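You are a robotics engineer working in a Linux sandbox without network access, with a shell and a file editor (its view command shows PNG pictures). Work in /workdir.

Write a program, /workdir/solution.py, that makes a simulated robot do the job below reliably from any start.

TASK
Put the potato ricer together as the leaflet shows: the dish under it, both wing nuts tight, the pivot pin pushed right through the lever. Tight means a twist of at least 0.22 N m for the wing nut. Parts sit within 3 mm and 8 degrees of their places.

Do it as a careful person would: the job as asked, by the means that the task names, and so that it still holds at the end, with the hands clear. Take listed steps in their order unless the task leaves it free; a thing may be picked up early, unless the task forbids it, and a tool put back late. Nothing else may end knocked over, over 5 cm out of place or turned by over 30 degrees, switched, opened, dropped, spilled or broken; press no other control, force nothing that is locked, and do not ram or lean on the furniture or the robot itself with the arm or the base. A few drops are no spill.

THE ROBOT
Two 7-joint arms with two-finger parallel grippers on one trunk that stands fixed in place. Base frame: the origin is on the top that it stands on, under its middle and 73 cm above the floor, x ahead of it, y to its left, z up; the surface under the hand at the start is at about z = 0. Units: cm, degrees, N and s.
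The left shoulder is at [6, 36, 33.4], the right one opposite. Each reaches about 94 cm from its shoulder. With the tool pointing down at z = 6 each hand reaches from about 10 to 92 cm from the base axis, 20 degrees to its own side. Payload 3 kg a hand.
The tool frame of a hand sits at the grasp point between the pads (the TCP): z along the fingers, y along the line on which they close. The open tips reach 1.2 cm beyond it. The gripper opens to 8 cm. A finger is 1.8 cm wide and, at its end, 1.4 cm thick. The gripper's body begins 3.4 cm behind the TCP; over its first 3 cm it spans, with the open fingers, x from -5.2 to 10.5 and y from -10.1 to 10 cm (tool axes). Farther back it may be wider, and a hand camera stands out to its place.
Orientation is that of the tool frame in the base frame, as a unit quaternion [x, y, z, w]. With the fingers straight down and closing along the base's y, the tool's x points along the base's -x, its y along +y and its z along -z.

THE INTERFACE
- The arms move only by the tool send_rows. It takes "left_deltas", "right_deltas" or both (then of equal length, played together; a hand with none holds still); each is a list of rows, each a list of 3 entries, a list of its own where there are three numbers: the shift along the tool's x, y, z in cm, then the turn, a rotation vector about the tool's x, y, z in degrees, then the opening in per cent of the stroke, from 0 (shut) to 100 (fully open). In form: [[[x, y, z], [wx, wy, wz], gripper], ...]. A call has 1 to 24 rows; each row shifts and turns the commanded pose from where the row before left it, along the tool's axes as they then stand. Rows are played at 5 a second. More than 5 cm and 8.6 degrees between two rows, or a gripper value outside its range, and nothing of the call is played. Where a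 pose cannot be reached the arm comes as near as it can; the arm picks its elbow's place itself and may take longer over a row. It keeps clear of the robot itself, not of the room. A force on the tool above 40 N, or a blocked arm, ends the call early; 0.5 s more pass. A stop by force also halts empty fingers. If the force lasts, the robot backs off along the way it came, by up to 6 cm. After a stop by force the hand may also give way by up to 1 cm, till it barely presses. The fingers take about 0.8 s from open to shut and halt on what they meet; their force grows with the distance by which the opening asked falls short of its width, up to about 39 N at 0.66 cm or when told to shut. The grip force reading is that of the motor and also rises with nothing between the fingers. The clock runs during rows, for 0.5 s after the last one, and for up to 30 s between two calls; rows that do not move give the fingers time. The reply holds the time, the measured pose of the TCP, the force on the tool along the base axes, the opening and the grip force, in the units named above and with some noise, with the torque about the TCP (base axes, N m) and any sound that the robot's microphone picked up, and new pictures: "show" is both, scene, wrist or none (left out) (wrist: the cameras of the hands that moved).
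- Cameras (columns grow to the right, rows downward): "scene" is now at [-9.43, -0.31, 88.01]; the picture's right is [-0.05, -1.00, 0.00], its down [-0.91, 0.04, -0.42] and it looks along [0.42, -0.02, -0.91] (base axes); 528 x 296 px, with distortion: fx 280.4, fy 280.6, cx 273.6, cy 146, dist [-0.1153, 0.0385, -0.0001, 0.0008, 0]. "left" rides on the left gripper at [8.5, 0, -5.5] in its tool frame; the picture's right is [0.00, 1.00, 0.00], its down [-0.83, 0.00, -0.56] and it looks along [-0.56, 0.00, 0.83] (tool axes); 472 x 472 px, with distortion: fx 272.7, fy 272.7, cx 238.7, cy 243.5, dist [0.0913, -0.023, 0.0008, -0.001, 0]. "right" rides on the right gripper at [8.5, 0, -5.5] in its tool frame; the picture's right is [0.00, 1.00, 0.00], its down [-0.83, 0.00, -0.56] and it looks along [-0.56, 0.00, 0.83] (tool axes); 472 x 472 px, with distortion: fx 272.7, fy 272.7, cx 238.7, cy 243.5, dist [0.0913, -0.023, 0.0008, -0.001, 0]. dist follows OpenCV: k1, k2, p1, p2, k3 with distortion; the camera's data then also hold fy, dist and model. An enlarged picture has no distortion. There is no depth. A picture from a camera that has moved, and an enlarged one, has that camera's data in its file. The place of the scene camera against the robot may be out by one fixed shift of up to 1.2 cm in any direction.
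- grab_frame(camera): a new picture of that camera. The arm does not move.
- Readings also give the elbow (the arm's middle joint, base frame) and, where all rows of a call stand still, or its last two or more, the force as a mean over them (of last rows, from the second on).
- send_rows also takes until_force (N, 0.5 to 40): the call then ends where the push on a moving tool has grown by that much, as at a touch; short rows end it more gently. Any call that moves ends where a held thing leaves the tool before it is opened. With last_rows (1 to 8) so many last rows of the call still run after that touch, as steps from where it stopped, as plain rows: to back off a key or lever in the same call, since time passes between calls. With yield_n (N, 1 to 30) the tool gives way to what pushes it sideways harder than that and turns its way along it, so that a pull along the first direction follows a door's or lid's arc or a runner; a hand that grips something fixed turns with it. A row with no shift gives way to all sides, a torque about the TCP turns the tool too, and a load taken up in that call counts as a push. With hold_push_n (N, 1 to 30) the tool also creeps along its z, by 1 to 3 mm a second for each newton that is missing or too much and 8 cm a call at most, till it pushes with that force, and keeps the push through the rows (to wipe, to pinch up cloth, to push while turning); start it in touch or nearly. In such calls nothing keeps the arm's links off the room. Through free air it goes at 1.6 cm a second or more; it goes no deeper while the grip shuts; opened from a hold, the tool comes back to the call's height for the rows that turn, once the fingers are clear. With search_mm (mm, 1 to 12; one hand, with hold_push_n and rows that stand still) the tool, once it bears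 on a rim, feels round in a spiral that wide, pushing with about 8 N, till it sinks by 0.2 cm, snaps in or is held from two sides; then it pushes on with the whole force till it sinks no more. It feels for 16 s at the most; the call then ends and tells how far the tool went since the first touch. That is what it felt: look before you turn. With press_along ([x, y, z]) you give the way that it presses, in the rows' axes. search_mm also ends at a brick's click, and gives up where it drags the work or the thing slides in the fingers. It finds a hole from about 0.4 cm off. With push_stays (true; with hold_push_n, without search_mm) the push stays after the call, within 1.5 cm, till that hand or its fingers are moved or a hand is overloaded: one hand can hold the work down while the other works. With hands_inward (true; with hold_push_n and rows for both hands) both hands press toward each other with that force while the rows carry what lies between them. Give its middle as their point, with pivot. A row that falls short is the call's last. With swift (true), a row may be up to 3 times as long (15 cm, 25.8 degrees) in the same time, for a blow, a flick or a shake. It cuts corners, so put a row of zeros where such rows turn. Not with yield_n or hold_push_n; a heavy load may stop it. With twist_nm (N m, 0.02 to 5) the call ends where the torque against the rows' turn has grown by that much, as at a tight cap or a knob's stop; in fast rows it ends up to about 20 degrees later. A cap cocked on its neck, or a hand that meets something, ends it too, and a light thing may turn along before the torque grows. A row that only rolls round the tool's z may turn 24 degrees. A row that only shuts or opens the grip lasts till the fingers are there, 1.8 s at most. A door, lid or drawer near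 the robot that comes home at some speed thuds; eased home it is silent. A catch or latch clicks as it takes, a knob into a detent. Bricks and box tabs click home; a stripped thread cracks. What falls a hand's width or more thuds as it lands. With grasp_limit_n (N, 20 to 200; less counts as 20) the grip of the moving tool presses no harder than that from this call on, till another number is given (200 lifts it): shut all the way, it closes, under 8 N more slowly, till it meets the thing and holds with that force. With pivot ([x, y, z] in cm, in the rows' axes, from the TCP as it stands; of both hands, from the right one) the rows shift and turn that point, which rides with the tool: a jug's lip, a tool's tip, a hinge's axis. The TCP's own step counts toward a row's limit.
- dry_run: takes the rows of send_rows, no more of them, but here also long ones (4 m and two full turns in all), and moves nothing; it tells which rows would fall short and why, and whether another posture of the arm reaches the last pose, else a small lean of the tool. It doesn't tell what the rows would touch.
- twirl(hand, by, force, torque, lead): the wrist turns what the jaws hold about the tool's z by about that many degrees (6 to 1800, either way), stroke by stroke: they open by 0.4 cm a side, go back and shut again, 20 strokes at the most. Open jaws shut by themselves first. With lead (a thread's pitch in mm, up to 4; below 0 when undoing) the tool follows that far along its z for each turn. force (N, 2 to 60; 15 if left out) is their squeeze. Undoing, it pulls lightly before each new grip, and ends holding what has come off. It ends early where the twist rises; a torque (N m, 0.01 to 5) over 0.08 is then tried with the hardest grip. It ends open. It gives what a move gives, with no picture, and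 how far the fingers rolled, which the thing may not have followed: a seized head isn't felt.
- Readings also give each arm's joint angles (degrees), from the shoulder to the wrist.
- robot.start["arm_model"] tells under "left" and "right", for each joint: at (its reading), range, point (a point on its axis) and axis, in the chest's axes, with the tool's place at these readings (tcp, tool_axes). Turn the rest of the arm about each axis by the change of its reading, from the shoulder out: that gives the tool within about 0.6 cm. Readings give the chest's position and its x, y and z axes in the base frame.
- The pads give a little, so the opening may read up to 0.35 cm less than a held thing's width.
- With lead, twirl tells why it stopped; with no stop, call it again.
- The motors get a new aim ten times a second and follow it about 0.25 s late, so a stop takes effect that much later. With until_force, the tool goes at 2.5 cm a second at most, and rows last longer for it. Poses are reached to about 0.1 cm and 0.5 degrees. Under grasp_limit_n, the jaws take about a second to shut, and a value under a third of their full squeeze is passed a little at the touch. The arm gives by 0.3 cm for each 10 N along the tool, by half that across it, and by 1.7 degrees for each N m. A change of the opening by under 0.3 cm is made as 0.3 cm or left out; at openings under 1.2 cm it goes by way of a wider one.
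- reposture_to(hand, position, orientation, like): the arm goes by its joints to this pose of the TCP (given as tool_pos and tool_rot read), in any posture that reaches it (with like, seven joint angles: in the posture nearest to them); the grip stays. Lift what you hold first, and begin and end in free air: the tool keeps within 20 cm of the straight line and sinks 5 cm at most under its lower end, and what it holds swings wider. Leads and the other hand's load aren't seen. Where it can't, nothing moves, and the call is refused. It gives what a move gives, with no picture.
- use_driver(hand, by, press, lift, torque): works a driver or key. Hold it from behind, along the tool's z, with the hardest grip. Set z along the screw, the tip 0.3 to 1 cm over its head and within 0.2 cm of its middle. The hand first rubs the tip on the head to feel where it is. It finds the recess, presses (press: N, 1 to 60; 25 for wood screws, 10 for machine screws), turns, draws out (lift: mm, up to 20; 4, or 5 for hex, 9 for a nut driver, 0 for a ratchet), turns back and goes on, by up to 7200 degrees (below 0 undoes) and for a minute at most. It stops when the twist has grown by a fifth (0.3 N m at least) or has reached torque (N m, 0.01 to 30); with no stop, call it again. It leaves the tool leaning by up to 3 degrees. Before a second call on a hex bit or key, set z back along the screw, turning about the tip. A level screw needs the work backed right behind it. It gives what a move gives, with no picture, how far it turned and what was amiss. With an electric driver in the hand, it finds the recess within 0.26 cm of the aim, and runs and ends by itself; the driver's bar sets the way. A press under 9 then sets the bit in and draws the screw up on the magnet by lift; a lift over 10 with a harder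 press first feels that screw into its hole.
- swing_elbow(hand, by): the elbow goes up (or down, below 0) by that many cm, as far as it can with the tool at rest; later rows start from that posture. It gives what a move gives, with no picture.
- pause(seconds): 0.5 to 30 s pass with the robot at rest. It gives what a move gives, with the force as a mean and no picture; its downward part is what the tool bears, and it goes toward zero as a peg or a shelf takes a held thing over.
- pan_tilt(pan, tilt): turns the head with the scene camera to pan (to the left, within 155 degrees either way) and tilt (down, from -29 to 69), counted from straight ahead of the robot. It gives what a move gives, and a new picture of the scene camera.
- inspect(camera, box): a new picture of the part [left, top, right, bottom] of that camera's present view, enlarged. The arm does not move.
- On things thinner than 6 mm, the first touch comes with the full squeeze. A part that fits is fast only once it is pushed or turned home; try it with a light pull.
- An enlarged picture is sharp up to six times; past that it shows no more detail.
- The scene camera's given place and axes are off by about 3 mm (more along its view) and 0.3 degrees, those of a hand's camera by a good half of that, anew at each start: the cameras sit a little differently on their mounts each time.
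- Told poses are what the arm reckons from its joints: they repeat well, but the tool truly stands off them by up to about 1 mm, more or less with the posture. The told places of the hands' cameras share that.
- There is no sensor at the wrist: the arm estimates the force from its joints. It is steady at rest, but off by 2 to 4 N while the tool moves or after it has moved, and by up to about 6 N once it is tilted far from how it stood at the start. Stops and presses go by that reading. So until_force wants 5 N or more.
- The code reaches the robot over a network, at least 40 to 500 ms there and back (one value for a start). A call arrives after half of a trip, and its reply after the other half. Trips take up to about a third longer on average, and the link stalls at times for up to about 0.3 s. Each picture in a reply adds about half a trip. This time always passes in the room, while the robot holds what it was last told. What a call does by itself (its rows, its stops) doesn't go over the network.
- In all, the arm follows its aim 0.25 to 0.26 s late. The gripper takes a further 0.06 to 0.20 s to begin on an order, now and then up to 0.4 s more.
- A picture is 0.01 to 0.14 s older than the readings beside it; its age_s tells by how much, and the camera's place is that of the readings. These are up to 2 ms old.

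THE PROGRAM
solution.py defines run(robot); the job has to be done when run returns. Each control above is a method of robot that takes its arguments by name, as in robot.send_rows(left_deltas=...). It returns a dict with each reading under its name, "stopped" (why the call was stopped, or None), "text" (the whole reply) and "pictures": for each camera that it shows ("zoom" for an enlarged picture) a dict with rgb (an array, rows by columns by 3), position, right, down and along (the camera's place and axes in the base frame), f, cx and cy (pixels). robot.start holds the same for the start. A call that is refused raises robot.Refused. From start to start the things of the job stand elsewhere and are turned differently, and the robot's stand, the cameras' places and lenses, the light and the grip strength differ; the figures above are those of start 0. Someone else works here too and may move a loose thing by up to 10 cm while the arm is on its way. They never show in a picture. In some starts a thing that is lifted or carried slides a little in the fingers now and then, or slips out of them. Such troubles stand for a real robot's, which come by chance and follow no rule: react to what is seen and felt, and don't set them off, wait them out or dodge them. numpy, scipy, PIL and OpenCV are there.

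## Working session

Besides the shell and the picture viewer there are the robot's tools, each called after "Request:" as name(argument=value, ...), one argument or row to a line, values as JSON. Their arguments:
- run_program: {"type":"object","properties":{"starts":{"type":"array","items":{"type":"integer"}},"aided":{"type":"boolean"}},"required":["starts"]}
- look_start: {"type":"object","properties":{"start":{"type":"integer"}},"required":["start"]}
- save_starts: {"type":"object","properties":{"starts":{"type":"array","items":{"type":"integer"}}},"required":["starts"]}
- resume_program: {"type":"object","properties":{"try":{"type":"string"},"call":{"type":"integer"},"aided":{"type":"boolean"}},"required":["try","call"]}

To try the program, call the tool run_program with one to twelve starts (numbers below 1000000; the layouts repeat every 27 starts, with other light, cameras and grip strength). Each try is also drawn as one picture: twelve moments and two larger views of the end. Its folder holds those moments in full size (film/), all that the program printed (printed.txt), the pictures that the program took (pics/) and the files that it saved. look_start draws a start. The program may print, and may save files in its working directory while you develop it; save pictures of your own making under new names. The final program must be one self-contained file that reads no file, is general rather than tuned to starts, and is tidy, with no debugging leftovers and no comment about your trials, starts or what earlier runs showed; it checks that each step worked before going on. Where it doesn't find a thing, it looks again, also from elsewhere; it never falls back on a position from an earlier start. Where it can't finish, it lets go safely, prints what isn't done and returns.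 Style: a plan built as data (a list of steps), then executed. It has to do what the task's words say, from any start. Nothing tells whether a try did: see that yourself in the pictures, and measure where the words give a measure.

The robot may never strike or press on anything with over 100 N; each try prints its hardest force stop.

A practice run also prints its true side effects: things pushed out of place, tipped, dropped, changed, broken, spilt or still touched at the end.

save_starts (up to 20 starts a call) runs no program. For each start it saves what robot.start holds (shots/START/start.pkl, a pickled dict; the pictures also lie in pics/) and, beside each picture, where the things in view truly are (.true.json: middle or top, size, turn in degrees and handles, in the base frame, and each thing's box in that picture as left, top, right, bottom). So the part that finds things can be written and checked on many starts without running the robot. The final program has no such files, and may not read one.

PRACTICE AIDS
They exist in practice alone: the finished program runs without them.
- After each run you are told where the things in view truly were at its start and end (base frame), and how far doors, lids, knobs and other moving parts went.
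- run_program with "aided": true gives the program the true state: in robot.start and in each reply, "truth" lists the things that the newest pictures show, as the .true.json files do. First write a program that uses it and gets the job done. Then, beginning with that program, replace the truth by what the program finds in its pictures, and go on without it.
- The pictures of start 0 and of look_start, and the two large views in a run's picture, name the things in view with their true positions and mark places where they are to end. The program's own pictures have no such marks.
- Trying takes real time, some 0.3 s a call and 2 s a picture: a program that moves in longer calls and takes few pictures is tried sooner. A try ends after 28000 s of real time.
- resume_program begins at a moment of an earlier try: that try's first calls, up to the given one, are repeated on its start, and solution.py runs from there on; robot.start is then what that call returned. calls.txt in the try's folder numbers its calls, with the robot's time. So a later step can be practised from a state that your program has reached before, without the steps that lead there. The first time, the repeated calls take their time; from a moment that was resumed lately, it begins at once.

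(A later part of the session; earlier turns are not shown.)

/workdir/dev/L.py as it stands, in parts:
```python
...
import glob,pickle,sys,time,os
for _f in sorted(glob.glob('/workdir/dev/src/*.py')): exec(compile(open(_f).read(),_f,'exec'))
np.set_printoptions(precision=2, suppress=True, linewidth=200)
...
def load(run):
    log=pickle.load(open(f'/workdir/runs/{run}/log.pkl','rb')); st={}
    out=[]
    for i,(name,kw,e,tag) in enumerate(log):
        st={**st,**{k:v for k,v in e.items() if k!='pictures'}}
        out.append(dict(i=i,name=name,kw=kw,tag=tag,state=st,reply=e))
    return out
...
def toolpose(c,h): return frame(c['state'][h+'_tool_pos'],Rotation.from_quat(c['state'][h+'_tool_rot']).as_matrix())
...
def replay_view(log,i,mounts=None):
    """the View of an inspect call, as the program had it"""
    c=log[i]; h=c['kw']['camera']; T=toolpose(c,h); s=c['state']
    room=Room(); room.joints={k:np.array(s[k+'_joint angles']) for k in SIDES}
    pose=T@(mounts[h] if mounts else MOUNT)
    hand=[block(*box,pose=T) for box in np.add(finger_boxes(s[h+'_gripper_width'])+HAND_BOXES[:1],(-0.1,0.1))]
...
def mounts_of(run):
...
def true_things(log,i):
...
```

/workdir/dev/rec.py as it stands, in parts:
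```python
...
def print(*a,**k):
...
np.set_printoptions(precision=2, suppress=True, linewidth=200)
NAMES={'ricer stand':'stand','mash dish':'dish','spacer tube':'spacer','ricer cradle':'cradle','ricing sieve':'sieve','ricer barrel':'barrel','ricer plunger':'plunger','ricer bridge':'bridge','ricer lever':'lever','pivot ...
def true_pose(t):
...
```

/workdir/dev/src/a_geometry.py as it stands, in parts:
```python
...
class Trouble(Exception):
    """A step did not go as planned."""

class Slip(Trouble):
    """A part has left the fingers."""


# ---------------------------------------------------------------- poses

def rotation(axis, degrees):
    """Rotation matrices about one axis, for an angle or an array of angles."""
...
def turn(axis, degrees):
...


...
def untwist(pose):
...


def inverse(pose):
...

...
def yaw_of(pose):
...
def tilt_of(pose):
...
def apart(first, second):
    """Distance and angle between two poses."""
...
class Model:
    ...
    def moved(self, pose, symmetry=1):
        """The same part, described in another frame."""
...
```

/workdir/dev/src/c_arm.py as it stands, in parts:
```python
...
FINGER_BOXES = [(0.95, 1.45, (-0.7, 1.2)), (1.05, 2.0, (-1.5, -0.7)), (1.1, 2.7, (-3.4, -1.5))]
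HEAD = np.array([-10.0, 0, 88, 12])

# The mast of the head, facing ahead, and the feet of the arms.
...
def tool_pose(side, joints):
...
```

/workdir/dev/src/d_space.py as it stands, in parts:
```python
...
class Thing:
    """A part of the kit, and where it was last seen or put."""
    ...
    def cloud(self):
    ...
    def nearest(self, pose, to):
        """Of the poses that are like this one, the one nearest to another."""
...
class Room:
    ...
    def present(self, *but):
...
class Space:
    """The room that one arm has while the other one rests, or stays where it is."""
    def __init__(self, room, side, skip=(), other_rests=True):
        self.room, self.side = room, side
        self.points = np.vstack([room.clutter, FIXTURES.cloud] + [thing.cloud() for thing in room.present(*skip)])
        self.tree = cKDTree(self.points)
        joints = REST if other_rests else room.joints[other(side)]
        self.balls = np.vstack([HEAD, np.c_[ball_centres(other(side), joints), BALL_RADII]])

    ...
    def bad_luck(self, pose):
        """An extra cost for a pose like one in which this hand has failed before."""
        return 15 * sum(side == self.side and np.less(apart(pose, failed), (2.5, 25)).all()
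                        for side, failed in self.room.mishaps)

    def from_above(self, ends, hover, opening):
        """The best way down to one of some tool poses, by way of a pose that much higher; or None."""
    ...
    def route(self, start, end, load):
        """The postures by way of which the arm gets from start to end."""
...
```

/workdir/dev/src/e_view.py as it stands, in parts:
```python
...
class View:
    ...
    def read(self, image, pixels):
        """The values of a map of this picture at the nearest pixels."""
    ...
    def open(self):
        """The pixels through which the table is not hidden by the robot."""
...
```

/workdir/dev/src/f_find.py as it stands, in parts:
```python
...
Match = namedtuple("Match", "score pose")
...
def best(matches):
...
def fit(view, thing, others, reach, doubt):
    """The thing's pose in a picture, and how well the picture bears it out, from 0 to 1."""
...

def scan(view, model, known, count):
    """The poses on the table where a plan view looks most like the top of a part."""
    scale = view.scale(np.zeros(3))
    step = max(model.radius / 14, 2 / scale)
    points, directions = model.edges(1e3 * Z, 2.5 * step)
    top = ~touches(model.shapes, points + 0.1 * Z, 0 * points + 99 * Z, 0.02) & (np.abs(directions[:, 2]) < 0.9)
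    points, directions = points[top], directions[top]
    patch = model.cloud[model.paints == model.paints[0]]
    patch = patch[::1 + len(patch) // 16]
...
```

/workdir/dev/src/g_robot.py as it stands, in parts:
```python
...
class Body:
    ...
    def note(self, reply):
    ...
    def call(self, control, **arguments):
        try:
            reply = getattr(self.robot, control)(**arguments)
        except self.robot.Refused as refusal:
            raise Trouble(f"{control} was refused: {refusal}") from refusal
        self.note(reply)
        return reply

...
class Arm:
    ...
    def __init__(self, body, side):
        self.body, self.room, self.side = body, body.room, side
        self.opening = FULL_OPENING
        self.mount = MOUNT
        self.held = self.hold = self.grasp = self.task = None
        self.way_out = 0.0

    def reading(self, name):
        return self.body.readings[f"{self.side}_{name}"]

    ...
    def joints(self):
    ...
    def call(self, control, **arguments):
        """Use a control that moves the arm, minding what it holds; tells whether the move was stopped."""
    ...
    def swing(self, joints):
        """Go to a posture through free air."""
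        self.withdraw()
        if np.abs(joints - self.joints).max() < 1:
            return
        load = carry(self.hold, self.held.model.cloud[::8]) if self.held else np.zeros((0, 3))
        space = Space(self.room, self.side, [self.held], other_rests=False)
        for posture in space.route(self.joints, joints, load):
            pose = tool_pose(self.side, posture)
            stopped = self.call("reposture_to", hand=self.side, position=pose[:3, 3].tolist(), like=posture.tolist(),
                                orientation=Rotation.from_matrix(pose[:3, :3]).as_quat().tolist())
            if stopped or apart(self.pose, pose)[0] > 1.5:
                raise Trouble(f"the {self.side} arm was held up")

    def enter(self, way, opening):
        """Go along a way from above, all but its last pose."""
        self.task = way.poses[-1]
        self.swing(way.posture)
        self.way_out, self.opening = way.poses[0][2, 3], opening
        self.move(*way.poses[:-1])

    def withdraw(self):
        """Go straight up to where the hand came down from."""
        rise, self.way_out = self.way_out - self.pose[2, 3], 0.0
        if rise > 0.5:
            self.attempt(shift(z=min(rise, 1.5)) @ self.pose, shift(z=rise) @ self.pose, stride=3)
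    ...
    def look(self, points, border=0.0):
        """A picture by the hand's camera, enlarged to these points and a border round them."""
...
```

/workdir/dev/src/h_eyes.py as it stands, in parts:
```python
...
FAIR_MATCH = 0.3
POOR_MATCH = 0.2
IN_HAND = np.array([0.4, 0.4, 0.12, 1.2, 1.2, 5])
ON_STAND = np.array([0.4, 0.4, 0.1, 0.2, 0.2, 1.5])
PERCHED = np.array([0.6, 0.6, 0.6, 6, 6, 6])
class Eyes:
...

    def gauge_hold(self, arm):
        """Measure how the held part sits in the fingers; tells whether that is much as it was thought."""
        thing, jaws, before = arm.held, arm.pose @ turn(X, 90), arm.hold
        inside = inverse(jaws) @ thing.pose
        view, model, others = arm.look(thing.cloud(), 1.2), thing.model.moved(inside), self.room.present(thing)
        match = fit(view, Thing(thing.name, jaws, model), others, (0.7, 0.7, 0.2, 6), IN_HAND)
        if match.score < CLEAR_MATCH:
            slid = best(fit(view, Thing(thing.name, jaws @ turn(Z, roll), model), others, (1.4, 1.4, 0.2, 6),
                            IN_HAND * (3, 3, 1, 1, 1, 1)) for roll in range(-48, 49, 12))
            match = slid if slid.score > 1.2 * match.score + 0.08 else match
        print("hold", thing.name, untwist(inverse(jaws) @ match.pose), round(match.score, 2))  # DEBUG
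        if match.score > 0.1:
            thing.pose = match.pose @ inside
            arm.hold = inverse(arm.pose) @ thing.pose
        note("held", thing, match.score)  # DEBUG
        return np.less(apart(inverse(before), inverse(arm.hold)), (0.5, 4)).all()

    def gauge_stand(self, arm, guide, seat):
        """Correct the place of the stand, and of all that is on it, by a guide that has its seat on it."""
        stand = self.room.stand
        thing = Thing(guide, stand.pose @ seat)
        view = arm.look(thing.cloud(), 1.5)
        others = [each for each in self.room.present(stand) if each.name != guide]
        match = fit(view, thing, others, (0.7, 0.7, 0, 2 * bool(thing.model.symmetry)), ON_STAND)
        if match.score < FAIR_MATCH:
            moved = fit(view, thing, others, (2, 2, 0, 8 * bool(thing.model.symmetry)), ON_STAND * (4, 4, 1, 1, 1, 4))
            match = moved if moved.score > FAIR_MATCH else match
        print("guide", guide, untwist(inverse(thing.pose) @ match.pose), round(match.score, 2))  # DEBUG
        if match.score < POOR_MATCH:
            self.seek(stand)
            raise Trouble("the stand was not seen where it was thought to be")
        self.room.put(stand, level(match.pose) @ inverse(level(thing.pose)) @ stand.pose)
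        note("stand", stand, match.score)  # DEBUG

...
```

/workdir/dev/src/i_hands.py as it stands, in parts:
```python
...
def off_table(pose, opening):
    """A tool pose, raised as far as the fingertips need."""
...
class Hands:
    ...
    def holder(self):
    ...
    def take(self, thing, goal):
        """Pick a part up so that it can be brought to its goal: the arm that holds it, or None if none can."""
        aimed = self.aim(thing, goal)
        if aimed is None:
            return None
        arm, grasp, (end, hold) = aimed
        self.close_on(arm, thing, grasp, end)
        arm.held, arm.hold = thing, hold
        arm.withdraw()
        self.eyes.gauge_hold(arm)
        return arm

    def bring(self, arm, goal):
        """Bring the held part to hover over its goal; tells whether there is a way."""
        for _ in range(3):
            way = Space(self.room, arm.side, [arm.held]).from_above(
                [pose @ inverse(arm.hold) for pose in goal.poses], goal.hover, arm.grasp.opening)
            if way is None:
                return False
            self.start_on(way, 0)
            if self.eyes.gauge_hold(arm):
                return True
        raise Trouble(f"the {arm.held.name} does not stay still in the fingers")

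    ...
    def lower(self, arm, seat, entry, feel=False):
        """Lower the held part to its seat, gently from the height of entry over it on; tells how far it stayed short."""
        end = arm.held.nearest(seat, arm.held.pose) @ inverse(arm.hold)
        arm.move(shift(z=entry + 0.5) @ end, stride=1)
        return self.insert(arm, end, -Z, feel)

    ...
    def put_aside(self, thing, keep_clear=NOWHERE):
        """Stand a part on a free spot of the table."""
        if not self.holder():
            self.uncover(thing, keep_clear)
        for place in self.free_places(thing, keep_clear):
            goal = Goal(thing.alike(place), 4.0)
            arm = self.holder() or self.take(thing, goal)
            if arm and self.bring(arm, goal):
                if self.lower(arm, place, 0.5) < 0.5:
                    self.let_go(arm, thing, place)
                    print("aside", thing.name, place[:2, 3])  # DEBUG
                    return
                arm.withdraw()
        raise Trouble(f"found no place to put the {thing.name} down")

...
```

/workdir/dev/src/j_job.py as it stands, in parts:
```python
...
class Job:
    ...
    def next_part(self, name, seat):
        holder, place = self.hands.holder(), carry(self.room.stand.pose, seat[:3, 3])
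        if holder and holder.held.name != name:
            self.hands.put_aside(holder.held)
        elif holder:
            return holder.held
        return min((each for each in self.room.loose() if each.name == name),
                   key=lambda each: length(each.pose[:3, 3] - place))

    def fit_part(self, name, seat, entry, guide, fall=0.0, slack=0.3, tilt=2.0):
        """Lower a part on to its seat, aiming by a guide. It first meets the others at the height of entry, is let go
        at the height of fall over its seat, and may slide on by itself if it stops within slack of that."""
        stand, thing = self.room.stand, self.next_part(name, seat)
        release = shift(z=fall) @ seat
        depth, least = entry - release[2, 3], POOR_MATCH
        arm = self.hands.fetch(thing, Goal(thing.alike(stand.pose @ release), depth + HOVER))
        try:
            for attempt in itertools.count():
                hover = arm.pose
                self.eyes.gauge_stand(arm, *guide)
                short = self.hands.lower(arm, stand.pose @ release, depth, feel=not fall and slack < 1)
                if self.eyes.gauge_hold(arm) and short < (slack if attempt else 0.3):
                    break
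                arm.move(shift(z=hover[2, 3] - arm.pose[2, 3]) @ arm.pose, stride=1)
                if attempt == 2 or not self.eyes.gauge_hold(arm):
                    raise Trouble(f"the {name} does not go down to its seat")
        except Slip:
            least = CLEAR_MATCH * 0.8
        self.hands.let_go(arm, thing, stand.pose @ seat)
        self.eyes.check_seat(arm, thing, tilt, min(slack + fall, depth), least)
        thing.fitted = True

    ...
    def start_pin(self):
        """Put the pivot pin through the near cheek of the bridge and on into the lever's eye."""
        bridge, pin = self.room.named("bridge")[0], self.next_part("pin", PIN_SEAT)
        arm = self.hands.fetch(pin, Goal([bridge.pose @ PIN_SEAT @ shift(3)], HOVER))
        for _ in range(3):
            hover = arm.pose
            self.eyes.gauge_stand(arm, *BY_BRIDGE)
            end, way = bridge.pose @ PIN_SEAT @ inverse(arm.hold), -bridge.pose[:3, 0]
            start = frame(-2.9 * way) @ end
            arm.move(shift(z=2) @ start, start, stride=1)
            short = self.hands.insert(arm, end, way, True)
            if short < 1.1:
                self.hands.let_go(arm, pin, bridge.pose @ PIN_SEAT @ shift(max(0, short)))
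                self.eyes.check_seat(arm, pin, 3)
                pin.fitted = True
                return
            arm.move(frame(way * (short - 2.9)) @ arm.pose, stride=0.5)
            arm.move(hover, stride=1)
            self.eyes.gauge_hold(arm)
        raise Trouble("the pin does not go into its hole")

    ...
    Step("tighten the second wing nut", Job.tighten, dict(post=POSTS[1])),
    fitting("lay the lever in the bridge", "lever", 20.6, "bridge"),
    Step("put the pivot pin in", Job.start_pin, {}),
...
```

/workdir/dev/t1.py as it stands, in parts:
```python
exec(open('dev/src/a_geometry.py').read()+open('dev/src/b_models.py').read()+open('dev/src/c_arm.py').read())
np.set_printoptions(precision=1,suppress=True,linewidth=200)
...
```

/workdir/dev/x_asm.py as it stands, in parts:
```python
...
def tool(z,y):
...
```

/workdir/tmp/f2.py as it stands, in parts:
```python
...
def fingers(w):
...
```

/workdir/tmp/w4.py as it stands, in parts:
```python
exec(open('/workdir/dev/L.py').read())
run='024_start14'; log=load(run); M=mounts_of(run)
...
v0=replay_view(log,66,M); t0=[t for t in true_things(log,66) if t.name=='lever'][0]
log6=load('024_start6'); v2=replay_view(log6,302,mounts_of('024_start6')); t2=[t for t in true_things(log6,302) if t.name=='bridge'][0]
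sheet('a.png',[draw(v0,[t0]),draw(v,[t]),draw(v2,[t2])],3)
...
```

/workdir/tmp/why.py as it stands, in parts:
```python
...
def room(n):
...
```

View /workdir/tmp/a.png

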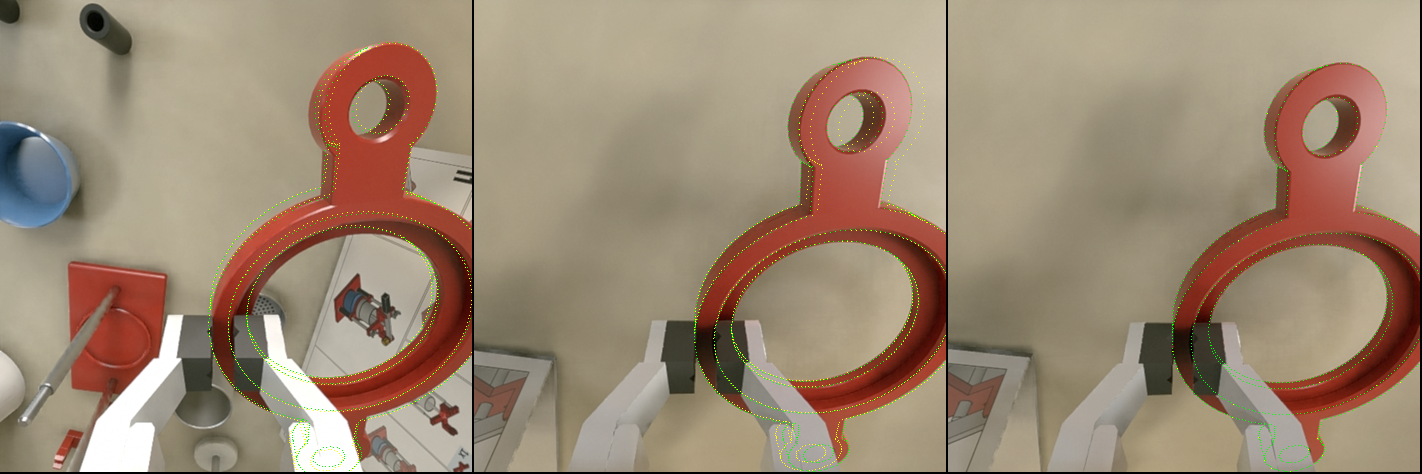

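```bash
cd /workdir; cp -r dev/src tmp/src_v2; python3 - <<'E'
import re
def sub(f,a,b,n=1):
    s=open('dev/src/'+f).read(); assert s.count(a)>=1,(f,a); open('dev/src/'+f,'w').write(s.replace(a,b) if n==0 else s.replace(a,b,n))
sub('a_geometry.py','''class Slip(Trouble):
    """A part has left the fingers."""
''','''class Slip(Trouble):
    """A part has left the fingers."""


class Refusal(Trouble):
    """The robot has refused a call."""
''')
sub('g_robot.py','raise Trouble(f"{control} was refused','raise Refusal(f"{control} was refused')
sub('g_robot.py','''        for posture in space.route(self.joints, joints, load):
            pose = tool_pose(self.side, posture)
            stopped = self.call("reposture_to", hand=self.side, position=pose[:3, 3].tolist(), like=posture.tolist(),
                                orientation=Rotation.from_matrix(pose[:3, :3]).as_quat().tolist())
            if stopped or apart(self.pose, pose)[0] > 1.5:
                raise Trouble(f"the {self.side} arm was held up")
''','''        for posture in space.route(self.joints, joints, load):
            self.reposture(posture)

    def reposture(self, joints, halvings=2):
        """Go straight to a posture; in two halves if the robot refuses the whole."""
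        pose = tool_pose(self.side, joints)
        try:
            stopped = self.call("reposture_to", hand=self.side, position=pose[:3, 3].tolist(), like=joints.tolist(),
                                orientation=Rotation.from_matrix(pose[:3, :3]).as_quat().tolist())
        except Refusal:
            if not halvings:
                raise
            for posture in ((self.joints + joints) / 2, joints):
                self.reposture(posture, halvings - 1)
        else:
            if stopped or apart(self.pose, pose)[0] > 1.5:
                raise Trouble(f"the {self.side} arm was held up")
''')
sub('c_arm.py','HEAD = np.array([-10.0, 0, 88, 12])\n','''
# Balls that the robot keeps its arms out of: round the head, and round the feet of the arms.
KEEP_OUT = np.array([(-10, 0, 88, 12), (6, -36, 10, 10.5), (6, 36, 10, 10.5)])
''')
sub('d_space.py','np.vstack([HEAD, ','np.vstack([KEEP_OUT, ')
sub('d_space.py','return 15 * sum(side == self.side and np.less(apart(pose, failed), (2.5, 25)).all()','return 20 * sum(side == self.side and np.less(apart(pose, failed), (3.5, 25)).all()')
sub('f_find.py','''def scan(view''','''def fit_held(view, thing, others, tool, yaws, rolls, distance):
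    """The same for a part in the fingers. It may have slid along the pads, rolled between them by about one of some
    angles, and turned about its own axis by about one of some others."""
    jaws, matches = tool @ turn(X, 90), []
    for yaw, roll in itertools.product(yaws, rolls):
        inside = inverse(jaws) @ thing.pose @ turn(Z, yaw)
        start = Thing(thing.name, jaws @ turn(Z, roll), thing.model.moved(inside))
        doubt = np.array([0.6 * distance, 0.6 * distance, 0.12, 1.2, 2, 5])
        score, pose = fit(view, start, others, (distance, distance, 0.2, 6), doubt)
        matches.append(Match(score, pose @ inside))
    return best(matches)


def scan(view''')
s=open('dev/src/h_eyes.py').read()
a=s.index('    def gauge_hold'); b=s.index('    def gauge_stand')
s=s[:a]+'''    def gauge_hold(self, arm):
        """Measure how the held part sits in the fingers; tells whether that is much as it was thought.
        The lever is left out: the camera has it edge on."""
        thing, before = arm.held, arm.hold
        if thing.name == "lever":
            return True
        view, others = arm.look(thing.cloud(), 1.2), self.room.present(thing)
        match = fit_held(view, thing, others, arm.pose, range(-8, 9, 4) if thing.name == "cradle" else [0], [0], 0.7)
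        if match.score < FAIR_MATCH:
            slid = fit_held(view, thing, others, arm.pose, [0], range(-48, 49, 12), 1.4)
            match = slid if slid.score > 1.2 * match.score + 0.08 else match
        print("hold", thing.name, untwist(inverse(arm.pose) @ match.pose @ inverse(before)), round(match.score, 2))  # DEBUG
        if match.score > 0.1:
            thing.pose, arm.hold = match.pose, inverse(arm.pose) @ match.pose
        note("held", thing, match.score)  # DEBUG
        return np.less(apart(inverse(before), inverse(arm.hold)), (0.5, 4)).all()

'''+s[b:]
s=s.replace('IN_HAND = np.array([0.4, 0.4, 0.12, 1.2, 1.2, 5])\n','')
open('dev/src/h_eyes.py','w').write(s)
E
cat > tmp/w5.py <<'E'
exec(open('/workdir/dev/L.py').read())
run='024_start6'; log=load(run); M=mounts_of(run); ims=[]
t0=[t for t in true_things(log,84) if t.name=='cradle'][0]
hold=inverse(toolpose(log[87],'left'))@t0.pose
for i in (89,92,96):
    v=replay_view(log,i,M); tt=[t for t in log[i]['reply']['truth'] if t['name']=='ricer cradle'][0]; print(tt)
    t=Thing('cradle',v.tool@hold); c=time.time()
    m=fit_held(v,t,[],v.tool,range(-8,9,4),[0],0.7); print(m.score,m.pose[:3,3],yaw_of(m.pose),tilt_of(m.pose),time.time()-c)
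    hold=inverse(v.tool)@m.pose
E
python3 tmp/w5.py
```

```text
{'name': 'ricer cradle', 'centre': [38.6, -0.9, 23.4], 'size': [16.8, 9.6, 1.0], 'yaw': -71.0, 'tilt': 7, 'foot_top_z': [21.8, 25.1]}
0.7152501995663939 [38.52 -0.86 23.08] -71.37889740702269 6.4274264497841465 3.5610151290893555
{'name': 'ricer cradle', 'centre': [39.9, 18.1, 4.6], 'size': [16.8, 9.6, 1.0], 'yaw': 18.0, 'tilt': 5, 'foot_top_z': [3.3, 5.9]}
0.7344867083022529 [39.86 18.05  4.22] 17.99327703756333 4.521238712824507 2.487799882888794
{'name': 'ricer cradle', 'centre': [40.0, 18.0, 4.4], 'size': [16.8, 9.6, 1.0], 'yaw': 18.0, 'tilt': 1, 'foot_top_z': [3.7, 5.0]}
0.7502756049256164 [39.98 18.    4.01] 18.09804517300197 1.0000160359176375 2.3094770908355713
```

```bash
cd /workdir; cat > dev/ed.py <<'E'
def sub(f,a,b):
    s=open('/workdir/dev/src/'+f).read(); assert s.count(a)==1,(f,a,s.count(a)); open('/workdir/dev/src/'+f,'w').write(s.replace(a,b))
def cut(f,a,b,new):
    s=open('/workdir/dev/src/'+f).read(); i=s.index(a); j=s.index(b,i+1) if b else len(s); open('/workdir/dev/src/'+f,'w').write(s[:i]+new+s[j:])
E
python3 - <<'E'
exec(open('/workdir/dev/ed.py').read())
sub('i_hands.py','''            way = Space(self.room, arm.side, [arm.held]).from_above(
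                [pose @ inverse(arm.hold) for pose in goal.poses], goal.hover, arm.grasp.opening)
''','''            ends = [off_table(pose @ inverse(arm.hold), arm.grasp.opening) for pose in goal.poses]
            way = Space(self.room, arm.side, [arm.held]).from_above(ends, goal.hover, arm.grasp.opening)
''')
sub('i_hands.py','''        end = arm.held.nearest(seat, arm.held.pose) @ inverse(arm.hold)
''','''        end = off_table(arm.held.nearest(seat, arm.held.pose) @ inverse(arm.hold), arm.grasp.opening)
''')
sub('i_hands.py','''                if self.lower(arm, place, 0.5) < 0.5:
''','''                if self.lower(arm, place, 1.5) < 1.5:
''')
sub('j_job.py','''                if attempt == 2 or not self.eyes.gauge_hold(arm):
                    raise Trouble(f"the {name} does not go down to its seat")
''','''                if attempt == 2 or not self.eyes.gauge_hold(arm):
                    arm.regrip = attempt == 2
                    raise Trouble(f"the {name} does not go down to its seat")
''')
sub('j_job.py','''        if holder and holder.held.name != name:
''','''        if holder and (holder.held.name != name or holder.regrip):
''')
sub('j_job.py','''        raise Trouble("the pin does not go into its hole")''','''        arm.regrip = True
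        raise Trouble("the pin does not go into its hole")''')
sub('g_robot.py','''        self.way_out = 0.0

    def reading''','''        self.way_out = 0.0
        self.regrip = False

    def reading''')
sub('i_hands.py','''        arm.held, arm.hold = thing, hold
''','''        arm.held, arm.hold, arm.regrip = thing, hold, False
''')
sub('j_job.py','"lever", 20.6, "bridge")','"lever", 20.6, "bridge", slack=0.9)')
E
bash dev/build.sh dev/rec.py
```

```text
2131 solution.py
```

Request:
run_program(
  starts=[6,14],
  aided=true,
)

```text
start 6: the program ran to its end; ended at 1178 s after 760 calls; force stops 0; side effects: none; picture: runs/025_start6/film.png
truly, at the start (base frame, cm): ricer stand middle [24.8, -23.1, 9.2], turned -85.0 degrees; mash dish middle [14.7, -4.5, 2.2], turned -108.0 degrees; spacer tube middle [10.9, 9.7, 2.8], turned -58.0 degrees; spacer tube middle [21.2, 9.4, 2.8], turned -108.0 degrees; ricer cradle middle [37.6, -0.8, 0.5], turned -67.0 degrees; ricing sieve middle [40.9, -16.5, 1.0], turned -96.0 degrees; ricer barrel middle [37.1, -26.5, 3.0], turned -83.0 degrees; ricer plunger middle [41.8, -41.6, 5.5], turned -91.0 degrees; ricer bridge middle [25.5, -44.2, 2.4], turned -95.0 degrees; ricer lever middle [30.7, -61.0, 0.9], turned -69.0 degrees; pivot pin middle [36.6, -51.4, 1.0], turned -115.0 degrees; wing nut middle [23.3, 17.7, 1.0], turned -64.0 degrees; wing nut middle [48.2, -49.9, 1.0], turned -76.0 degrees; ricer leaflet middle [58.6, -14.1, 13.3], turned -87.0 degrees; green lid knob middle [23.5, -72.5, 1.7], turned 180.0 degrees
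truly, at the end (base frame, cm): ricer stand middle [34.3, -3.0, 9.2], turned -118.0 degrees; mash dish middle [34.3, -3.1, 3.7], turned -66.0 degrees; spacer tube middle [31.0, -9.2, 4.3], turned -57.0 degrees; spacer tube middle [37.6, 3.1, 4.3], turned -125.0 degrees; ricer cradle middle [34.3, -3.1, 7.5], turned 62.0 degrees; ricing sieve middle [34.4, -3.1, 8.4], turned -56.0 degrees; ricer barrel middle [34.4, -3.1, 10.7], turned -123.0 degrees; ricer plunger middle [34.3, -3.0, 13.2], turned -50.0 degrees; ricer bridge middle [34.5, -3.1, 18.2], turned -118.0 degrees; ricer lever middle [30.7, -1.2, 19.5], turned -118.0 degrees; pivot pin middle [36.6, -51.4, 1.0], turned -115.0 degrees; wing nut middle [37.6, 3.1, 17.8], turned -134.0 degrees; wing nut middle [31.0, -9.2, 17.8], turned 28.0 degrees
While trying to set the stand within reach: the cradle slipped out of the left hand.
While trying to put the bridge on the posts: the fingers met something on the way to the bridge.
While trying to put the bridge on the posts: the stand was not found.
While trying to put the bridge on the posts: the stand was not found.
While trying to put the bridge on the posts: the stand was not found.
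While trying to lay the lever in the bridge: the lever does not sit in its place.
While trying to lay the lever in the bridge: no hand can get at the lever.
While trying to lay the lever in the bridge: no hand can get at the lever.
While trying to lay the lever in the bridge: no hand can get at the lever.
While trying to lay the lever in the bridge: no hand can get at the lever.
While trying to lay the lever in the bridge: no hand can get at the lever.
While trying to lay the lever in the bridge: no hand can get at the lever.
While trying to lay the lever in the bridge: no hand can get at the lever.
Not done: lay the lever in the bridge; put the pivot pin in; press the pivot pin home; take the hands away.

start 14: the program ran to its end; ended at 1027 s after 535 calls; force stops 0; side effects: ricer lever is still touched; picture: runs/025_start14/film.png
truly, at the start (base frame, cm): ricer stand middle [29.1, 33.3, 9.2], turned -88.0 degrees; spacer tube middle [30.8, 58.4, 2.8], turned -61.0 degrees; ricer cradle middle [40.8, 58.7, 0.5], turned -77.0 degrees; ricing sieve middle [42.1, 40.9, 1.0], turned -82.0 degrees; ricer barrel middle [40.9, 24.7, 3.0], turned -99.0 degrees; ricer plunger middle [31.0, 13.5, 5.5], turned -78.0 degrees; ricer bridge middle [16.2, 11.3, 2.4], turned -66.0 degrees; ricer lever middle [32.5, -4.8, 0.9], turned -96.0 degrees; pivot pin middle [45.9, 13.2, 1.0], turned -82.0 degrees; wing nut middle [40.5, 13.4, 1.0], turned -85.0 degrees; ricer leaflet middle [59.8, 33.3, 13.3], turned -87.0 degrees; short vented board middle [45.5, -30.5, 3.2], turned -90.0 degrees; green lid knob middle [23.5, -17.5, 1.7], turned -180.0 degrees; short vented board middle [41.5, -30.5, 3.2], turned -90.0 degrees; short vented board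 middle [37.5, -30.5, 3.2], turned -90.0 degrees
truly, at the end (base frame, cm): ricer stand middle [29.8, 1.6, 9.2], turned -86.0 degrees; mash dish middle [29.9, 1.6, 3.7], turned -177.0 degrees; spacer tube middle [30.3, -5.4, 4.3], turned -158.0 degrees; spacer tube middle [29.4, 8.6, 4.3], turned 141.0 degrees; ricer cradle middle [29.9, 1.6, 7.5], turned -86.0 degrees; ricing sieve middle [29.8, 1.6, 8.4], turned -131.0 degrees; ricer barrel middle [29.8, 1.6, 10.7], turned -105.0 degrees; ricer plunger middle [29.8, 1.6, 13.2], turned -86.0 degrees; ricer bridge middle [30.1, 1.6, 18.2], turned -86.0 degrees; ricer lever middle [46.1, -6.2, 24.4], turned -6.0 degrees; pivot pin middle [45.9, 13.2, 1.0], turned -82.0 degrees; wing nut middle [30.3, -5.4, 17.8], turned 70.0 degrees; wing nut middle [29.4, 8.6, 17.8], turned -123.0 degrees; short vented board middle [45.5, -30.5, 3.2], turned -90.0 degrees; short vented board middle [41.5, -30.5, 3.2], turned -90.0 degrees; short vented board middle [37.5, -30.5, 3.2], turned -90.0 degrees
While trying to slip on the first spacer: the spacer slipped out of the left hand.
While trying to lay the lever in the bridge: reposture_to was refused: it found no way there; nothing moved.
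While trying to lay the lever in the bridge: reposture_to was refused: it found no way there; nothing moved.
While trying to lay the lever in the bridge: reposture_to was refused: it found no way there; nothing moved.
While trying to lay the lever in the bridge: reposture_to was refused: it found no way there; nothing moved.
While trying to lay the lever in the bridge: reposture_to was refused: it found no way there; nothing moved.
While trying to lay the lever in the bridge: reposture_to was refused: it found no way there; nothing moved.
While trying to lay the lever in the bridge: reposture_to was refused: it found no way there; nothing moved.
While trying to lay the lever in the bridge: reposture_to was refused: it found no way there; nothing moved.
Not done: lay the lever in the bridge; put the pivot pin in; press the pivot pin home; take the hands away.
```

```bash
cd /workdir; sed -n '/^== 10/,$p' runs/025_start6/dbg.txt | grep -v "^stroke [1-9] False" | cut -c1-200
```

```text
== 10 put the bridge on the posts 444.3 #253 cpu 138
plan bridge right 54.5 4.0
   located bridge 0.77 err [ 0.13 -0.12  0.  ] yaw -0.3 tilt 0.0/0 #258 cpu 139
   #260 send_rows stopped in row 5 (right hand): the arm was blocked (arm near the robot's body); the comman 
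While trying to put the bridge on the posts: the fingers met something on the way to the bridge.
plan bridge right 59.9 4.0
   located bridge 0.81 err [ 0.15 -0.09  0.  ] yaw -0.3 tilt 0.0/0 #266 cpu 140
grip bridge 2.38 35.8
hold bridge [ 0.23 -0.02 -0.11 -0.14  0.3   0.44] 0.38
   held bridge 0.38 err [ 0.1  -0.03  0.1 ] yaw 0.4 tilt 0.1/0 #271 cpu 141
   #272 REFUSED reposture_to it found no way there; nothing moved
hold bridge [-0.   -0.    0.    0.04  0.05  0.03] 0.34
   held bridge 0.34 err [-0.06  0.02  0.14] yaw -0.3 tilt 0.1/0 #277 cpu 143
guide posts [-0.37 -0.19  0.02  0.07 -0.03 -0.95] 0.13
identify stand 0.07@37,-8/0 0.04@27,-15/0 0.03@43,7/0
identify stand 0.10@36,-5/0 0.06@41,9/0 0.05@37,-8/0
identify stand 0.10@36,-5/0 0.06@34,-6/0 0.06@41,9/0
identify stand 0.10@36,-5/0 0.06@34,-6/0 0.06@41,9/0
While trying to put the bridge on the posts: the stand was not found.
hold bridge [-0.03  0.01 -0.02 -0.23 -0.06 -0.22] 0.35
   held bridge 0.35 err [-0.04  0.07  0.11] yaw -0.1 tilt 0.3/0 #354 cpu 159
guide posts [-0.38 -0.14  0.03  0.   -0.   -0.95] 0.14
identify stand 0.08@37,-7/0 0.05@27,-14/0
identify stand 0.11@36,-5/0 0.06@41,9/0 0.04@35,-7/0
identify stand 0.11@36,-5/0 0.07@34,-6/0 0.06@41,9/0
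identify stand 0.11@36,-5/0 0.07@34,-6/0 0.06@41,9/0
While trying to put the bridge on the posts: the stand was not found.
hold bridge [-0.02 -0.01 -0.    0.22 -0.14 -0.  ] 0.34
   held bridge 0.34 err [-0.04  0.03  0.19] yaw -0.4 tilt 0.3/0 #429 cpu 176
guide posts [-0.28 -0.12  0.01  0.08 -0.08 -0.29] 0.19
identify stand 0.07@37,-8/0 0.05@42,8/0 0.05@27,-14/0
identify stand 0.11@36,-5/0 0.06@41,9/0 0.05@37,-8/0
identify stand 0.11@36,-5/0 0.07@34,-6/0 0.06@41,9/0
identify stand 0.11@36,-5/0 0.07@34,-6/0 0.06@41,9/0
While trying to put the bridge on the posts: the stand was not found.
hold bridge [-0.03  0.01 -0.   -0.03 -0.31 -0.08] 0.35
   held bridge 0.35 err [-0.09  0.01  0.04] yaw 0.1 tilt 0.1/0 #504 cpu 194
guide posts [-0.32 -0.28 -0.07  0.05 -0.01 -1.84] 0.21
   stand stand 0.21 err [0.09 0.22 0.  ] yaw -1.2 tilt 0.0/0 #505 cpu 194
   #507 send_rows stopped in row 5 (right hand): the force on the tool changed by as much as was asked; the  
lower bridge 2.75 [ 0.05 -0.05  2.75] [-0.6, 0.1, -1.3] #507 cpu 194
   #508 send_rows stopped in row 2 (right hand): it sank and bears again, or is held from two sides; the com the right tool went since the first touch: [-0.04, -0.1, -2.95]
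felt bridge -0.27 [-0.07 -0.14 -0.27] [1.9, 2.4, -3.4] #508 cpu 194
hold bridge [-0.03 -0.01 -0.03  0.01  2.61  0.03] 0.3
   held bridge 0.30 err [-0.39  0.21  1.13] yaw 0.4 tilt 9.0/9 #509 cpu 204
seat bridge [ 0.21  0.21 -0.18 -0.66 -0.97  0.52] 0.42 0.42
   seated bridge 0.42 err [-0.1   0.35  0.8 ] yaw -1.2 tilt 0.0/8 #512 cpu 204
== 11 put on the first wing nut 745.2 #512 cpu 204
plan nut right 13.8 0.0
   located nut 0.72 err [-0.03  0.1   0.  ] yaw 0.0 tilt 0.0/0 #516 cpu 205
grip nut 1.81 36.2
hold nut [ 0.02 -0.01 -0.03 -0.03  0.74 -0.21] 0.66
   held nut 0.66 err [0.02 0.04 0.06] yaw 0.2 tilt 0.5/0 #521 cpu 206
hold nut [ 0.02  0.   -0.02  0.06  1.38  0.18] 0.6
   held nut 0.60 err [0.02 0.06 0.12] yaw -0.3 tilt 1.6/0 #524 cpu 207
guide post [ 0.22 -0.12  0.08  0.02  0.02 -0.01] 0.38
   stand stand 0.38 err [-0.12  0.08  0.  ] yaw -1.2 tilt 0.0/0 #525 cpu 207
   #527 send_rows stopped in row 5 (right hand): the force on the tool changed by as much as was asked; the  
lower nut 0.96 [ 0.12 -0.07  0.96] [-0.1, 0.3, 1.2] #527 cpu 207
   #528 send_rows stopped in row 2 (right hand): it sank and bears again, or is held from two sides; the com the right tool went since the first touch: [-0.1, 0.01, -0.76]
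felt nut 0.11 [-0.02 -0.03  0.11] [-1.0, -0.2, 1.2] #528 cpu 207
hold nut [-0.05  0.01  0.04  0.02 -0.03 -0.03] 0.63
   held nut 0.63 err [-0.01  0.01  0.12] yaw -0.3 tilt 0.3/0 #529 cpu 208
seat nut [-0.05 -0.    0.13  0.23  0.49 -0.03] 0.68 0.68
   seated nut 0.68 err [-0.01 -0.01 -0.05] yaw -0.2 tilt 0.0/0 #532 cpu 208
== 12 tighten the first wing nut 778.5 #532 cpu 208
nut [ 0.04 -0.12 -0.03  0.01  0.04 -0.02] 17.52 0.59
   nut nut 0.59 err [ 0.11 -0.04 -0.08] yaw -0.2 tilt 0.0/0 #538 cpu 216
grip nut 1.82 36.1
stroke 0 False [37.76  3.14 18.47] [0.09, 0.02, 0.18] [-1.6, -1.7, 1.4] 1.82
stroke 10 False [37.52  3.09 18.44] [0.16, 0.06, 0.21] [-7.4, -3.7, 0.4] 1.79
stroke 11 False [37.51  3.07 18.45] [0.03, -0.06, 0.2] [-8.6, -1.9, 2.8] 1.77
   #602 send_rows stopped in row 8 (left hand): the torque grew by the amount asked; the commanded pose is n 
stroke 12 True [37.6   3.05 18.43] [0.1, -0.13, 0.55] [-0.7, -2.3, -1.4] 1.75
   #604 send_rows stopped in row 6 (left hand): the torque grew by the amount asked; the commanded pose is n 
top up [-0.09, 0.09, 0.36] 1.69 #604 cpu 216
nut [  0.07   0.08  -0.64   0.02   0.   -14.86] 16.88 0.63
   nut nut 0.63 err [0.08 0.06 0.08] yaw -0.1 tilt 0.0/0 #608 cpu 222
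== 13 put on the second wing nut 919.0 #608 cpu 222
plan nut right 11.6 2.0
   located nut 0.62 err [-0.01  0.1   0.  ] yaw 0.0 tilt 0.0/0 #613 cpu 223
grip nut 1.81 35.4
hold nut [-0.06 -0.    0.12  0.05 -1.77  0.1 ] 0.65
   held nut 0.65 err [-0.03 -0.11 -0.13] yaw -0.2 tilt 1.8/0 #618 cpu 224
hold nut [ 0.16  0.   -0.15 -0.02  1.02  0.08] 0.56
   held nut 0.56 err [ 0.04 -0.01  0.18] yaw -0.3 tilt 1.2/2 #621 cpu 225
guide post [-0.06  0.27  0.08  0.04 -0.06  0.01] 0.44
   stand stand 0.44 err [ 0.14 -0.1   0.  ] yaw -0.2 tilt 0.0/0 #622 cpu 225
   #624 send_rows stopped in row 7 (right hand): the force on the tool changed by as much as was asked; the  
lower nut 0.1 [-0.06  0.03  0.1 ] [0.8, 0.1, -0.5] #624 cpu 225
hold nut [-0.06 -0.    0.03 -0.15  0.22  0.28] 0.64
   held nut 0.64 err [-0.    0.06  0.1 ] yaw 0.6 tilt 0.3/0 #625 cpu 226
seat nut [-0.05  0.05  0.2   0.24  0.01 -0.48] 0.72 0.72
   seated nut 0.72 err [ 0.03 -0.01 -0.05] yaw 0.8 tilt 0.0/0 #628 cpu 226
== 14 tighten the second wing nut 957.6 #628 cpu 226
nut [ 0.05  0.03 -0.02  0.01  0.04 -0.47] 17.53 0.6
   nut nut 0.60 err [ 0.03  0.05 -0.07] yaw 0.4 tilt 0.0/0 #635 cpu 233
grip nut 1.82 36.0
stroke 0 False [31.02 -9.15 18.46] [0.0, 0.05, 0.2] [-2.3, 0.7, 2.0] 1.82
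stroke 10 False [30.82 -9.22 18.47] [0.06, 0.08, 0.16] [-7.9, -1.6, 1.7] 1.79
stroke 11 False [30.82 -9.25 18.46] [0.07, 0.02, 0.21] [-6.0, -1.9, 0.1] 1.77
stroke 12 False [31.04 -9.14 18.46] [-0.07, 0.1, 0.2] [0.0, 0.0, -0.6] 1.67
   #704 send_rows stopped in row 2 (left hand): the torque grew by the amount asked; the commanded pose is n 
stroke 13 True [31.1  -9.17 18.52] [0.26, 0.06, -0.09] [1.0, -0.1, 0.9] 1.69
   #706 send_rows stopped in row 10 (left hand): the torque grew by the amount asked; the commanded pose is  
top up [0.02, 0.13, 0.17] 1.67 #706 cpu 234
nut [ -0.08   0.04  -0.69   0.13  -0.03 147.46] 16.84 0.53
   nut nut 0.53 err [-0.04  0.    0.04] yaw -0.2 tilt 0.0/0 #710 cpu 240
== 15 lay the lever in the bridge 1102.7 #710 cpu 240
plan lever right 22.8 0.0
   located lever 0.84 err [-0.04 -0.19  0.  ] yaw -0.1 tilt 0.0/0 #716 cpu 240
grip lever 0.78 36.5
guide bridge [ 0.01 -0.17  0.01 -0.01 -0.01  0.77] 0.4
   stand stand 0.40 err [-0.01 -0.03  0.  ] yaw -0.4 tilt 0.0/0 #724 cpu 241
lower lever -0.06 [-0.08  0.06 -0.06] [-3.8, 3.2, 0.2] #726 cpu 241
seat lever [ 0.05 -0.25  0.26 -0.66  0.07 -0.  ] 0.17 0.17
   seated lever 0.17 err [0.12 0.05 0.  ] yaw -0.4 tilt 0.0/0 #729 cpu 241
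While trying to lay the lever in the bridge: the lever does not sit in its place.
identify lever 0.34@18,10/90 0.27@17,9/0 0.26@16,10/90
plan lever right 40.8 22.0
not located lever 0.0
identify lever 0.25@28,-12/90 0.23@27,-13/0 0.16@16,-16/0
plan lever None inf None
plan lever None inf None
plan lever None inf None
While trying to lay the lever in the bridge: no hand can get at the lever.
plan lever None inf None
plan lever None inf None
plan lever None inf None
While trying to lay the lever in the bridge: no hand can get at the lever.
plan lever None inf None
plan lever None inf None
plan lever None inf None
While trying to lay the lever in the bridge: no hand can get at the lever.
plan lever None inf None
plan lever None inf None
plan lever None inf None
While trying to lay the lever in the bridge: no hand can get at the lever.
plan lever None inf None
plan lever None inf None
plan lever None inf None
While trying to lay the lever in the bridge: no hand can get at the lever.
plan lever None inf None
plan lever None inf None
plan lever None inf None
While trying to lay the lever in the bridge: no hand can get at the lever.
plan lever None inf None
plan lever None inf None
plan lever None inf None
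While trying to lay the lever in the bridge: no hand can get at the lever.
Not done: lay the lever in the bridge; put the pivot pin in; press the pivot pin home; take the hands away.
```

```bash
cd /workdir; sed -n '/^== 10/,$p' runs/025_start14/dbg.txt | grep -v "^stroke [1-9] False" | cut -c1-200 | awk '!s[substr($0,10)]++' | head -90
```

```text
== 10 put the bridge on the posts 542.4 #273 cpu 143
plan bridge right 14.0 2.0
   located bridge 0.76 err [ 0.08 -0.02  0.  ] yaw 0.2 tilt 0.0/0 #279 cpu 144
grip bridge 2.38 28.2
hold bridge [ 0.05 -0.    0.05  0.2  -0.46 -0.15] 0.57
   held bridge 0.57 err [0.11 0.06 0.06] yaw 0.5 tilt 0.7/0 #284 cpu 145
hold bridge [ 0.01 -0.    0.01  0.01 -0.2  -0.06] 0.59
   held bridge 0.59 err [0.11 0.05 0.27] yaw -0.4 tilt 0.3/1 #287 cpu 145
guide posts [ 0.12 -0.06  0.07 -0.02 -0.03  0.25] 0.62
   stand stand 0.62 err [-0.01 -0.05  0.  ] yaw 0.6 tilt 0.0/0 #288 cpu 145
   #290 send_rows stopped in row 13 (right hand): the force on the tool changed by as much as was asked; the 
lower bridge 0.06 [-0.01 -0.01  0.06] [2.0, -1.4, -2.0] #290 cpu 145
hold bridge [ 0.01  0.   -0.   -0.   -0.73 -0.02] 0.52
   held bridge 0.52 err [0.04 0.04 0.09] yaw 0.2 tilt 0.7/1 #291 cpu 146
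seat bridge [ 0.08  0.03  0.11 -2.   -0.11 -0.47] 0.57 0.57
   seated bridge 0.57 err [-0.06  0.07  0.5 ] yaw 0.6 tilt 0.0/5 #294 cpu 146
== 11 put on the first wing nut 581.8 #294 cpu 146
plan nut right 20.4 8.0
   located nut 0.64 err [ 0.04 -0.    0.  ] yaw 0.2 tilt 0.0/0 #298 cpu 147
grip nut 1.82 27.8
hold nut [ 0.03 -0.   -0.07  0.08  0.91  0.1 ] 0.71
   held nut 0.71 err [-0.04 -0.01  0.05] yaw 0.7 tilt 0.7/0 #303 cpu 148
hold nut [ 0.12 -0.   -0.04  0.06 -1.61 -0.13] 0.67
   held nut 0.67 err [0.01 0.02 0.17] yaw 0.7 tilt 1.6/1 #306 cpu 149
guide post [-0.    0.02  0.    0.01  0.   -0.  ] 0.27
   stand stand 0.27 err [ 0.01 -0.05  0.  ] yaw 0.6 tilt 0.0/0 #307 cpu 149
   #309 send_rows stopped in row 7 (right hand): the force on the tool changed by as much as was asked; the  
lower nut 0.15 [0.03 0.02 0.15] [1.1, -0.6, 3.6] #309 cpu 149
hold nut [-0.09  0.    0.06  0.07  1.62 -0.2 ] 0.65
   held nut 0.65 err [ 0.   -0.04  0.11] yaw -0.3 tilt 1.7/0 #310 cpu 150
seat nut [ 0.03 -0.04 -0.    0.48  1.98 -0.04] 0.7 0.7
   seated nut 0.70 err [-0.02 -0.06 -0.05] yaw -0.4 tilt 0.0/0 #313 cpu 150
== 12 tighten the first wing nut 614.4 #313 cpu 150
nut [ 0.06 -0.04  0.    0.02  0.03  0.63] 17.55 0.61
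   nut nut 0.61 err [ 0.01  0.   -0.05] yaw 0.2 tilt 0.0/0 #319 cpu 157
grip nut 1.82 28.2
stroke 0 False [29.49  8.6  18.47] [0.36, -0.03, 0.23] [1.8, -2.2, 1.7] 1.82
   #333 send_rows stopped in row 8 (right hand): the torque grew by the amount asked; the commanded pose is  
stroke 2 True [29.41  8.6  18.41] [0.25, 0.04, 0.34] [1.1, -1.8, 1.3] 1.82
   #365 send_rows stopped in row 6 (right hand): the torque grew by the amount asked; the commanded pose is  
stroke 8 True [29.42  8.64 18.47] [0.23, 0.16, 0.27] [0.9, -2.1, -0.2] 1.82
stroke 10 False [29.42  8.58 18.46] [0.4, 0.22, 0.05] [1.8, -3.1, 0.4] 1.82
stroke 11 False [29.41  8.6  18.42] [0.24, 0.17, 0.14] [2.3, -1.1, -1.6] 1.82
stroke 12 False [29.43  8.6  18.46] [0.13, 0.03, 0.12] [0.6, -0.5, 0.2] 1.78
stroke 13 True [29.47  8.61 18.45] [0.01, 0.18, 0.31] [2.1, -1.0, -0.3] 1.71
   #393 send_rows stopped in row 10 (right hand): the torque grew by the amount asked; the commanded pose is 
top up [0.14, -0.04, 0.2] 1.78 #393 cpu 157
nut [ -0.01   0.02  -0.65   0.11  -0.07 142.49] 16.9 0.58
   nut nut 0.58 err [-0.01 -0.01  0.1 ] yaw -0.3 tilt 0.0/0 #397 cpu 163
== 13 put on the second wing nut 786.9 #397 cpu 163
plan nut left 14.9 0.0
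   located nut 0.70 err [0.07 0.01 0.  ] yaw 0.4 tilt 0.0/0 #403 cpu 164
grip nut 1.82 27.9
hold nut [ 0.    0.01 -0.14  0.08  0.29 -0.08] 0.7
   held nut 0.70 err [-0.05 -0.01  0.06] yaw 0.4 tilt 0.5/0 #408 cpu 164
hold nut [-0.05 -0.    0.05  0.16  0.69  0.22] 0.55
   held nut 0.55 err [ 0.01 -0.03 -0.03] yaw -0.4 tilt 1.0/0 #412 cpu 165
guide post [-0.08  0.06  0.04  0.03 -0.01 -0.  ] 0.36
   stand stand 0.36 err [0.07 0.04 0.  ] yaw 0.6 tilt 0.0/0 #413 cpu 165
   #415 send_rows stopped in row 7 (left hand): the force on the tool changed by as much as was asked; the c 
lower nut -0.03 [-0.07 -0.07 -0.03] [0.4, 0.5, 1.3] #415 cpu 165
hold nut [-0.02 -0.    0.01 -0.01  1.37  0.53] 0.53
   held nut 0.53 err [-0.06 -0.01  0.02] yaw -0.1 tilt 1.3/0 #416 cpu 166
seat nut [-0.06 -0.07  0.11  0.29  1.2  -0.38] 0.7 0.7
   seated nut 0.70 err [ 0.01  0.06 -0.05] yaw 0.6 tilt 0.0/0 #419 cpu 166
== 14 tighten the second wing nut 832.8 #419 cpu 166
nut [ 0.04 -0.07  0.05 -0.06 -0.05 -0.57] 17.6 0.55
   nut nut 0.55 err [-0.06  0.01 -0.  ] yaw -0.0 tilt 0.0/0 #424 cpu 174
grip nut 1.82 27.3
stroke 0 False [30.2  -5.35 18.47] [0.01, 0.17, 0.0] [-3.4, 3.8, 4.1] 1.82
stroke 10 False [30.19 -5.37 18.41] [-0.06, -0.06, -0.12] [-3.6, 4.8, 1.7] 1.82
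stroke 11 False [30.2  -5.35 18.44] [-0.13, 0.19, -0.08] [-3.0, 5.1, 1.6] 1.78
   #488 send_rows stopped in row 6 (left hand): the torque grew by the amount asked; the commanded pose is n 
stroke 12 True [30.23 -5.4  18.42] [-0.15, -0.14, 0.07] [-0.2, 1.6, 1.1] 1.71
   #490 send_rows stopped in row 11 (left hand): the torque grew by the amount asked; the commanded pose is  
top up [-0.01, 0.11, 0.08] 1.75 #490 cpu 174
nut [ -0.06   0.09  -0.7    0.03   0.06 156.92] 16.9 0.55
   nut nut 0.55 err [0.02 0.07 0.1 ] yaw -0.1 tilt 0.0/0 #494 cpu 180
== 15 lay the lever in the bridge 983.5 #494 cpu 180
plan lever right 21.0 0.0
   located lever 0.79 err [ 0.08 -0.08  0.  ] yaw -0.4 tilt 0.0/0 #501 cpu 181
grip lever 0.77 28.2
   #506 REFUSED reposture_to it found no way there; nothing moved
While trying to lay the lever in the bridge: reposture_to was refused: it found no way there; nothing moved.
Not done: lay the lever in the bridge; put the pivot pin in; press the pivot pin home; take the hands away.
```

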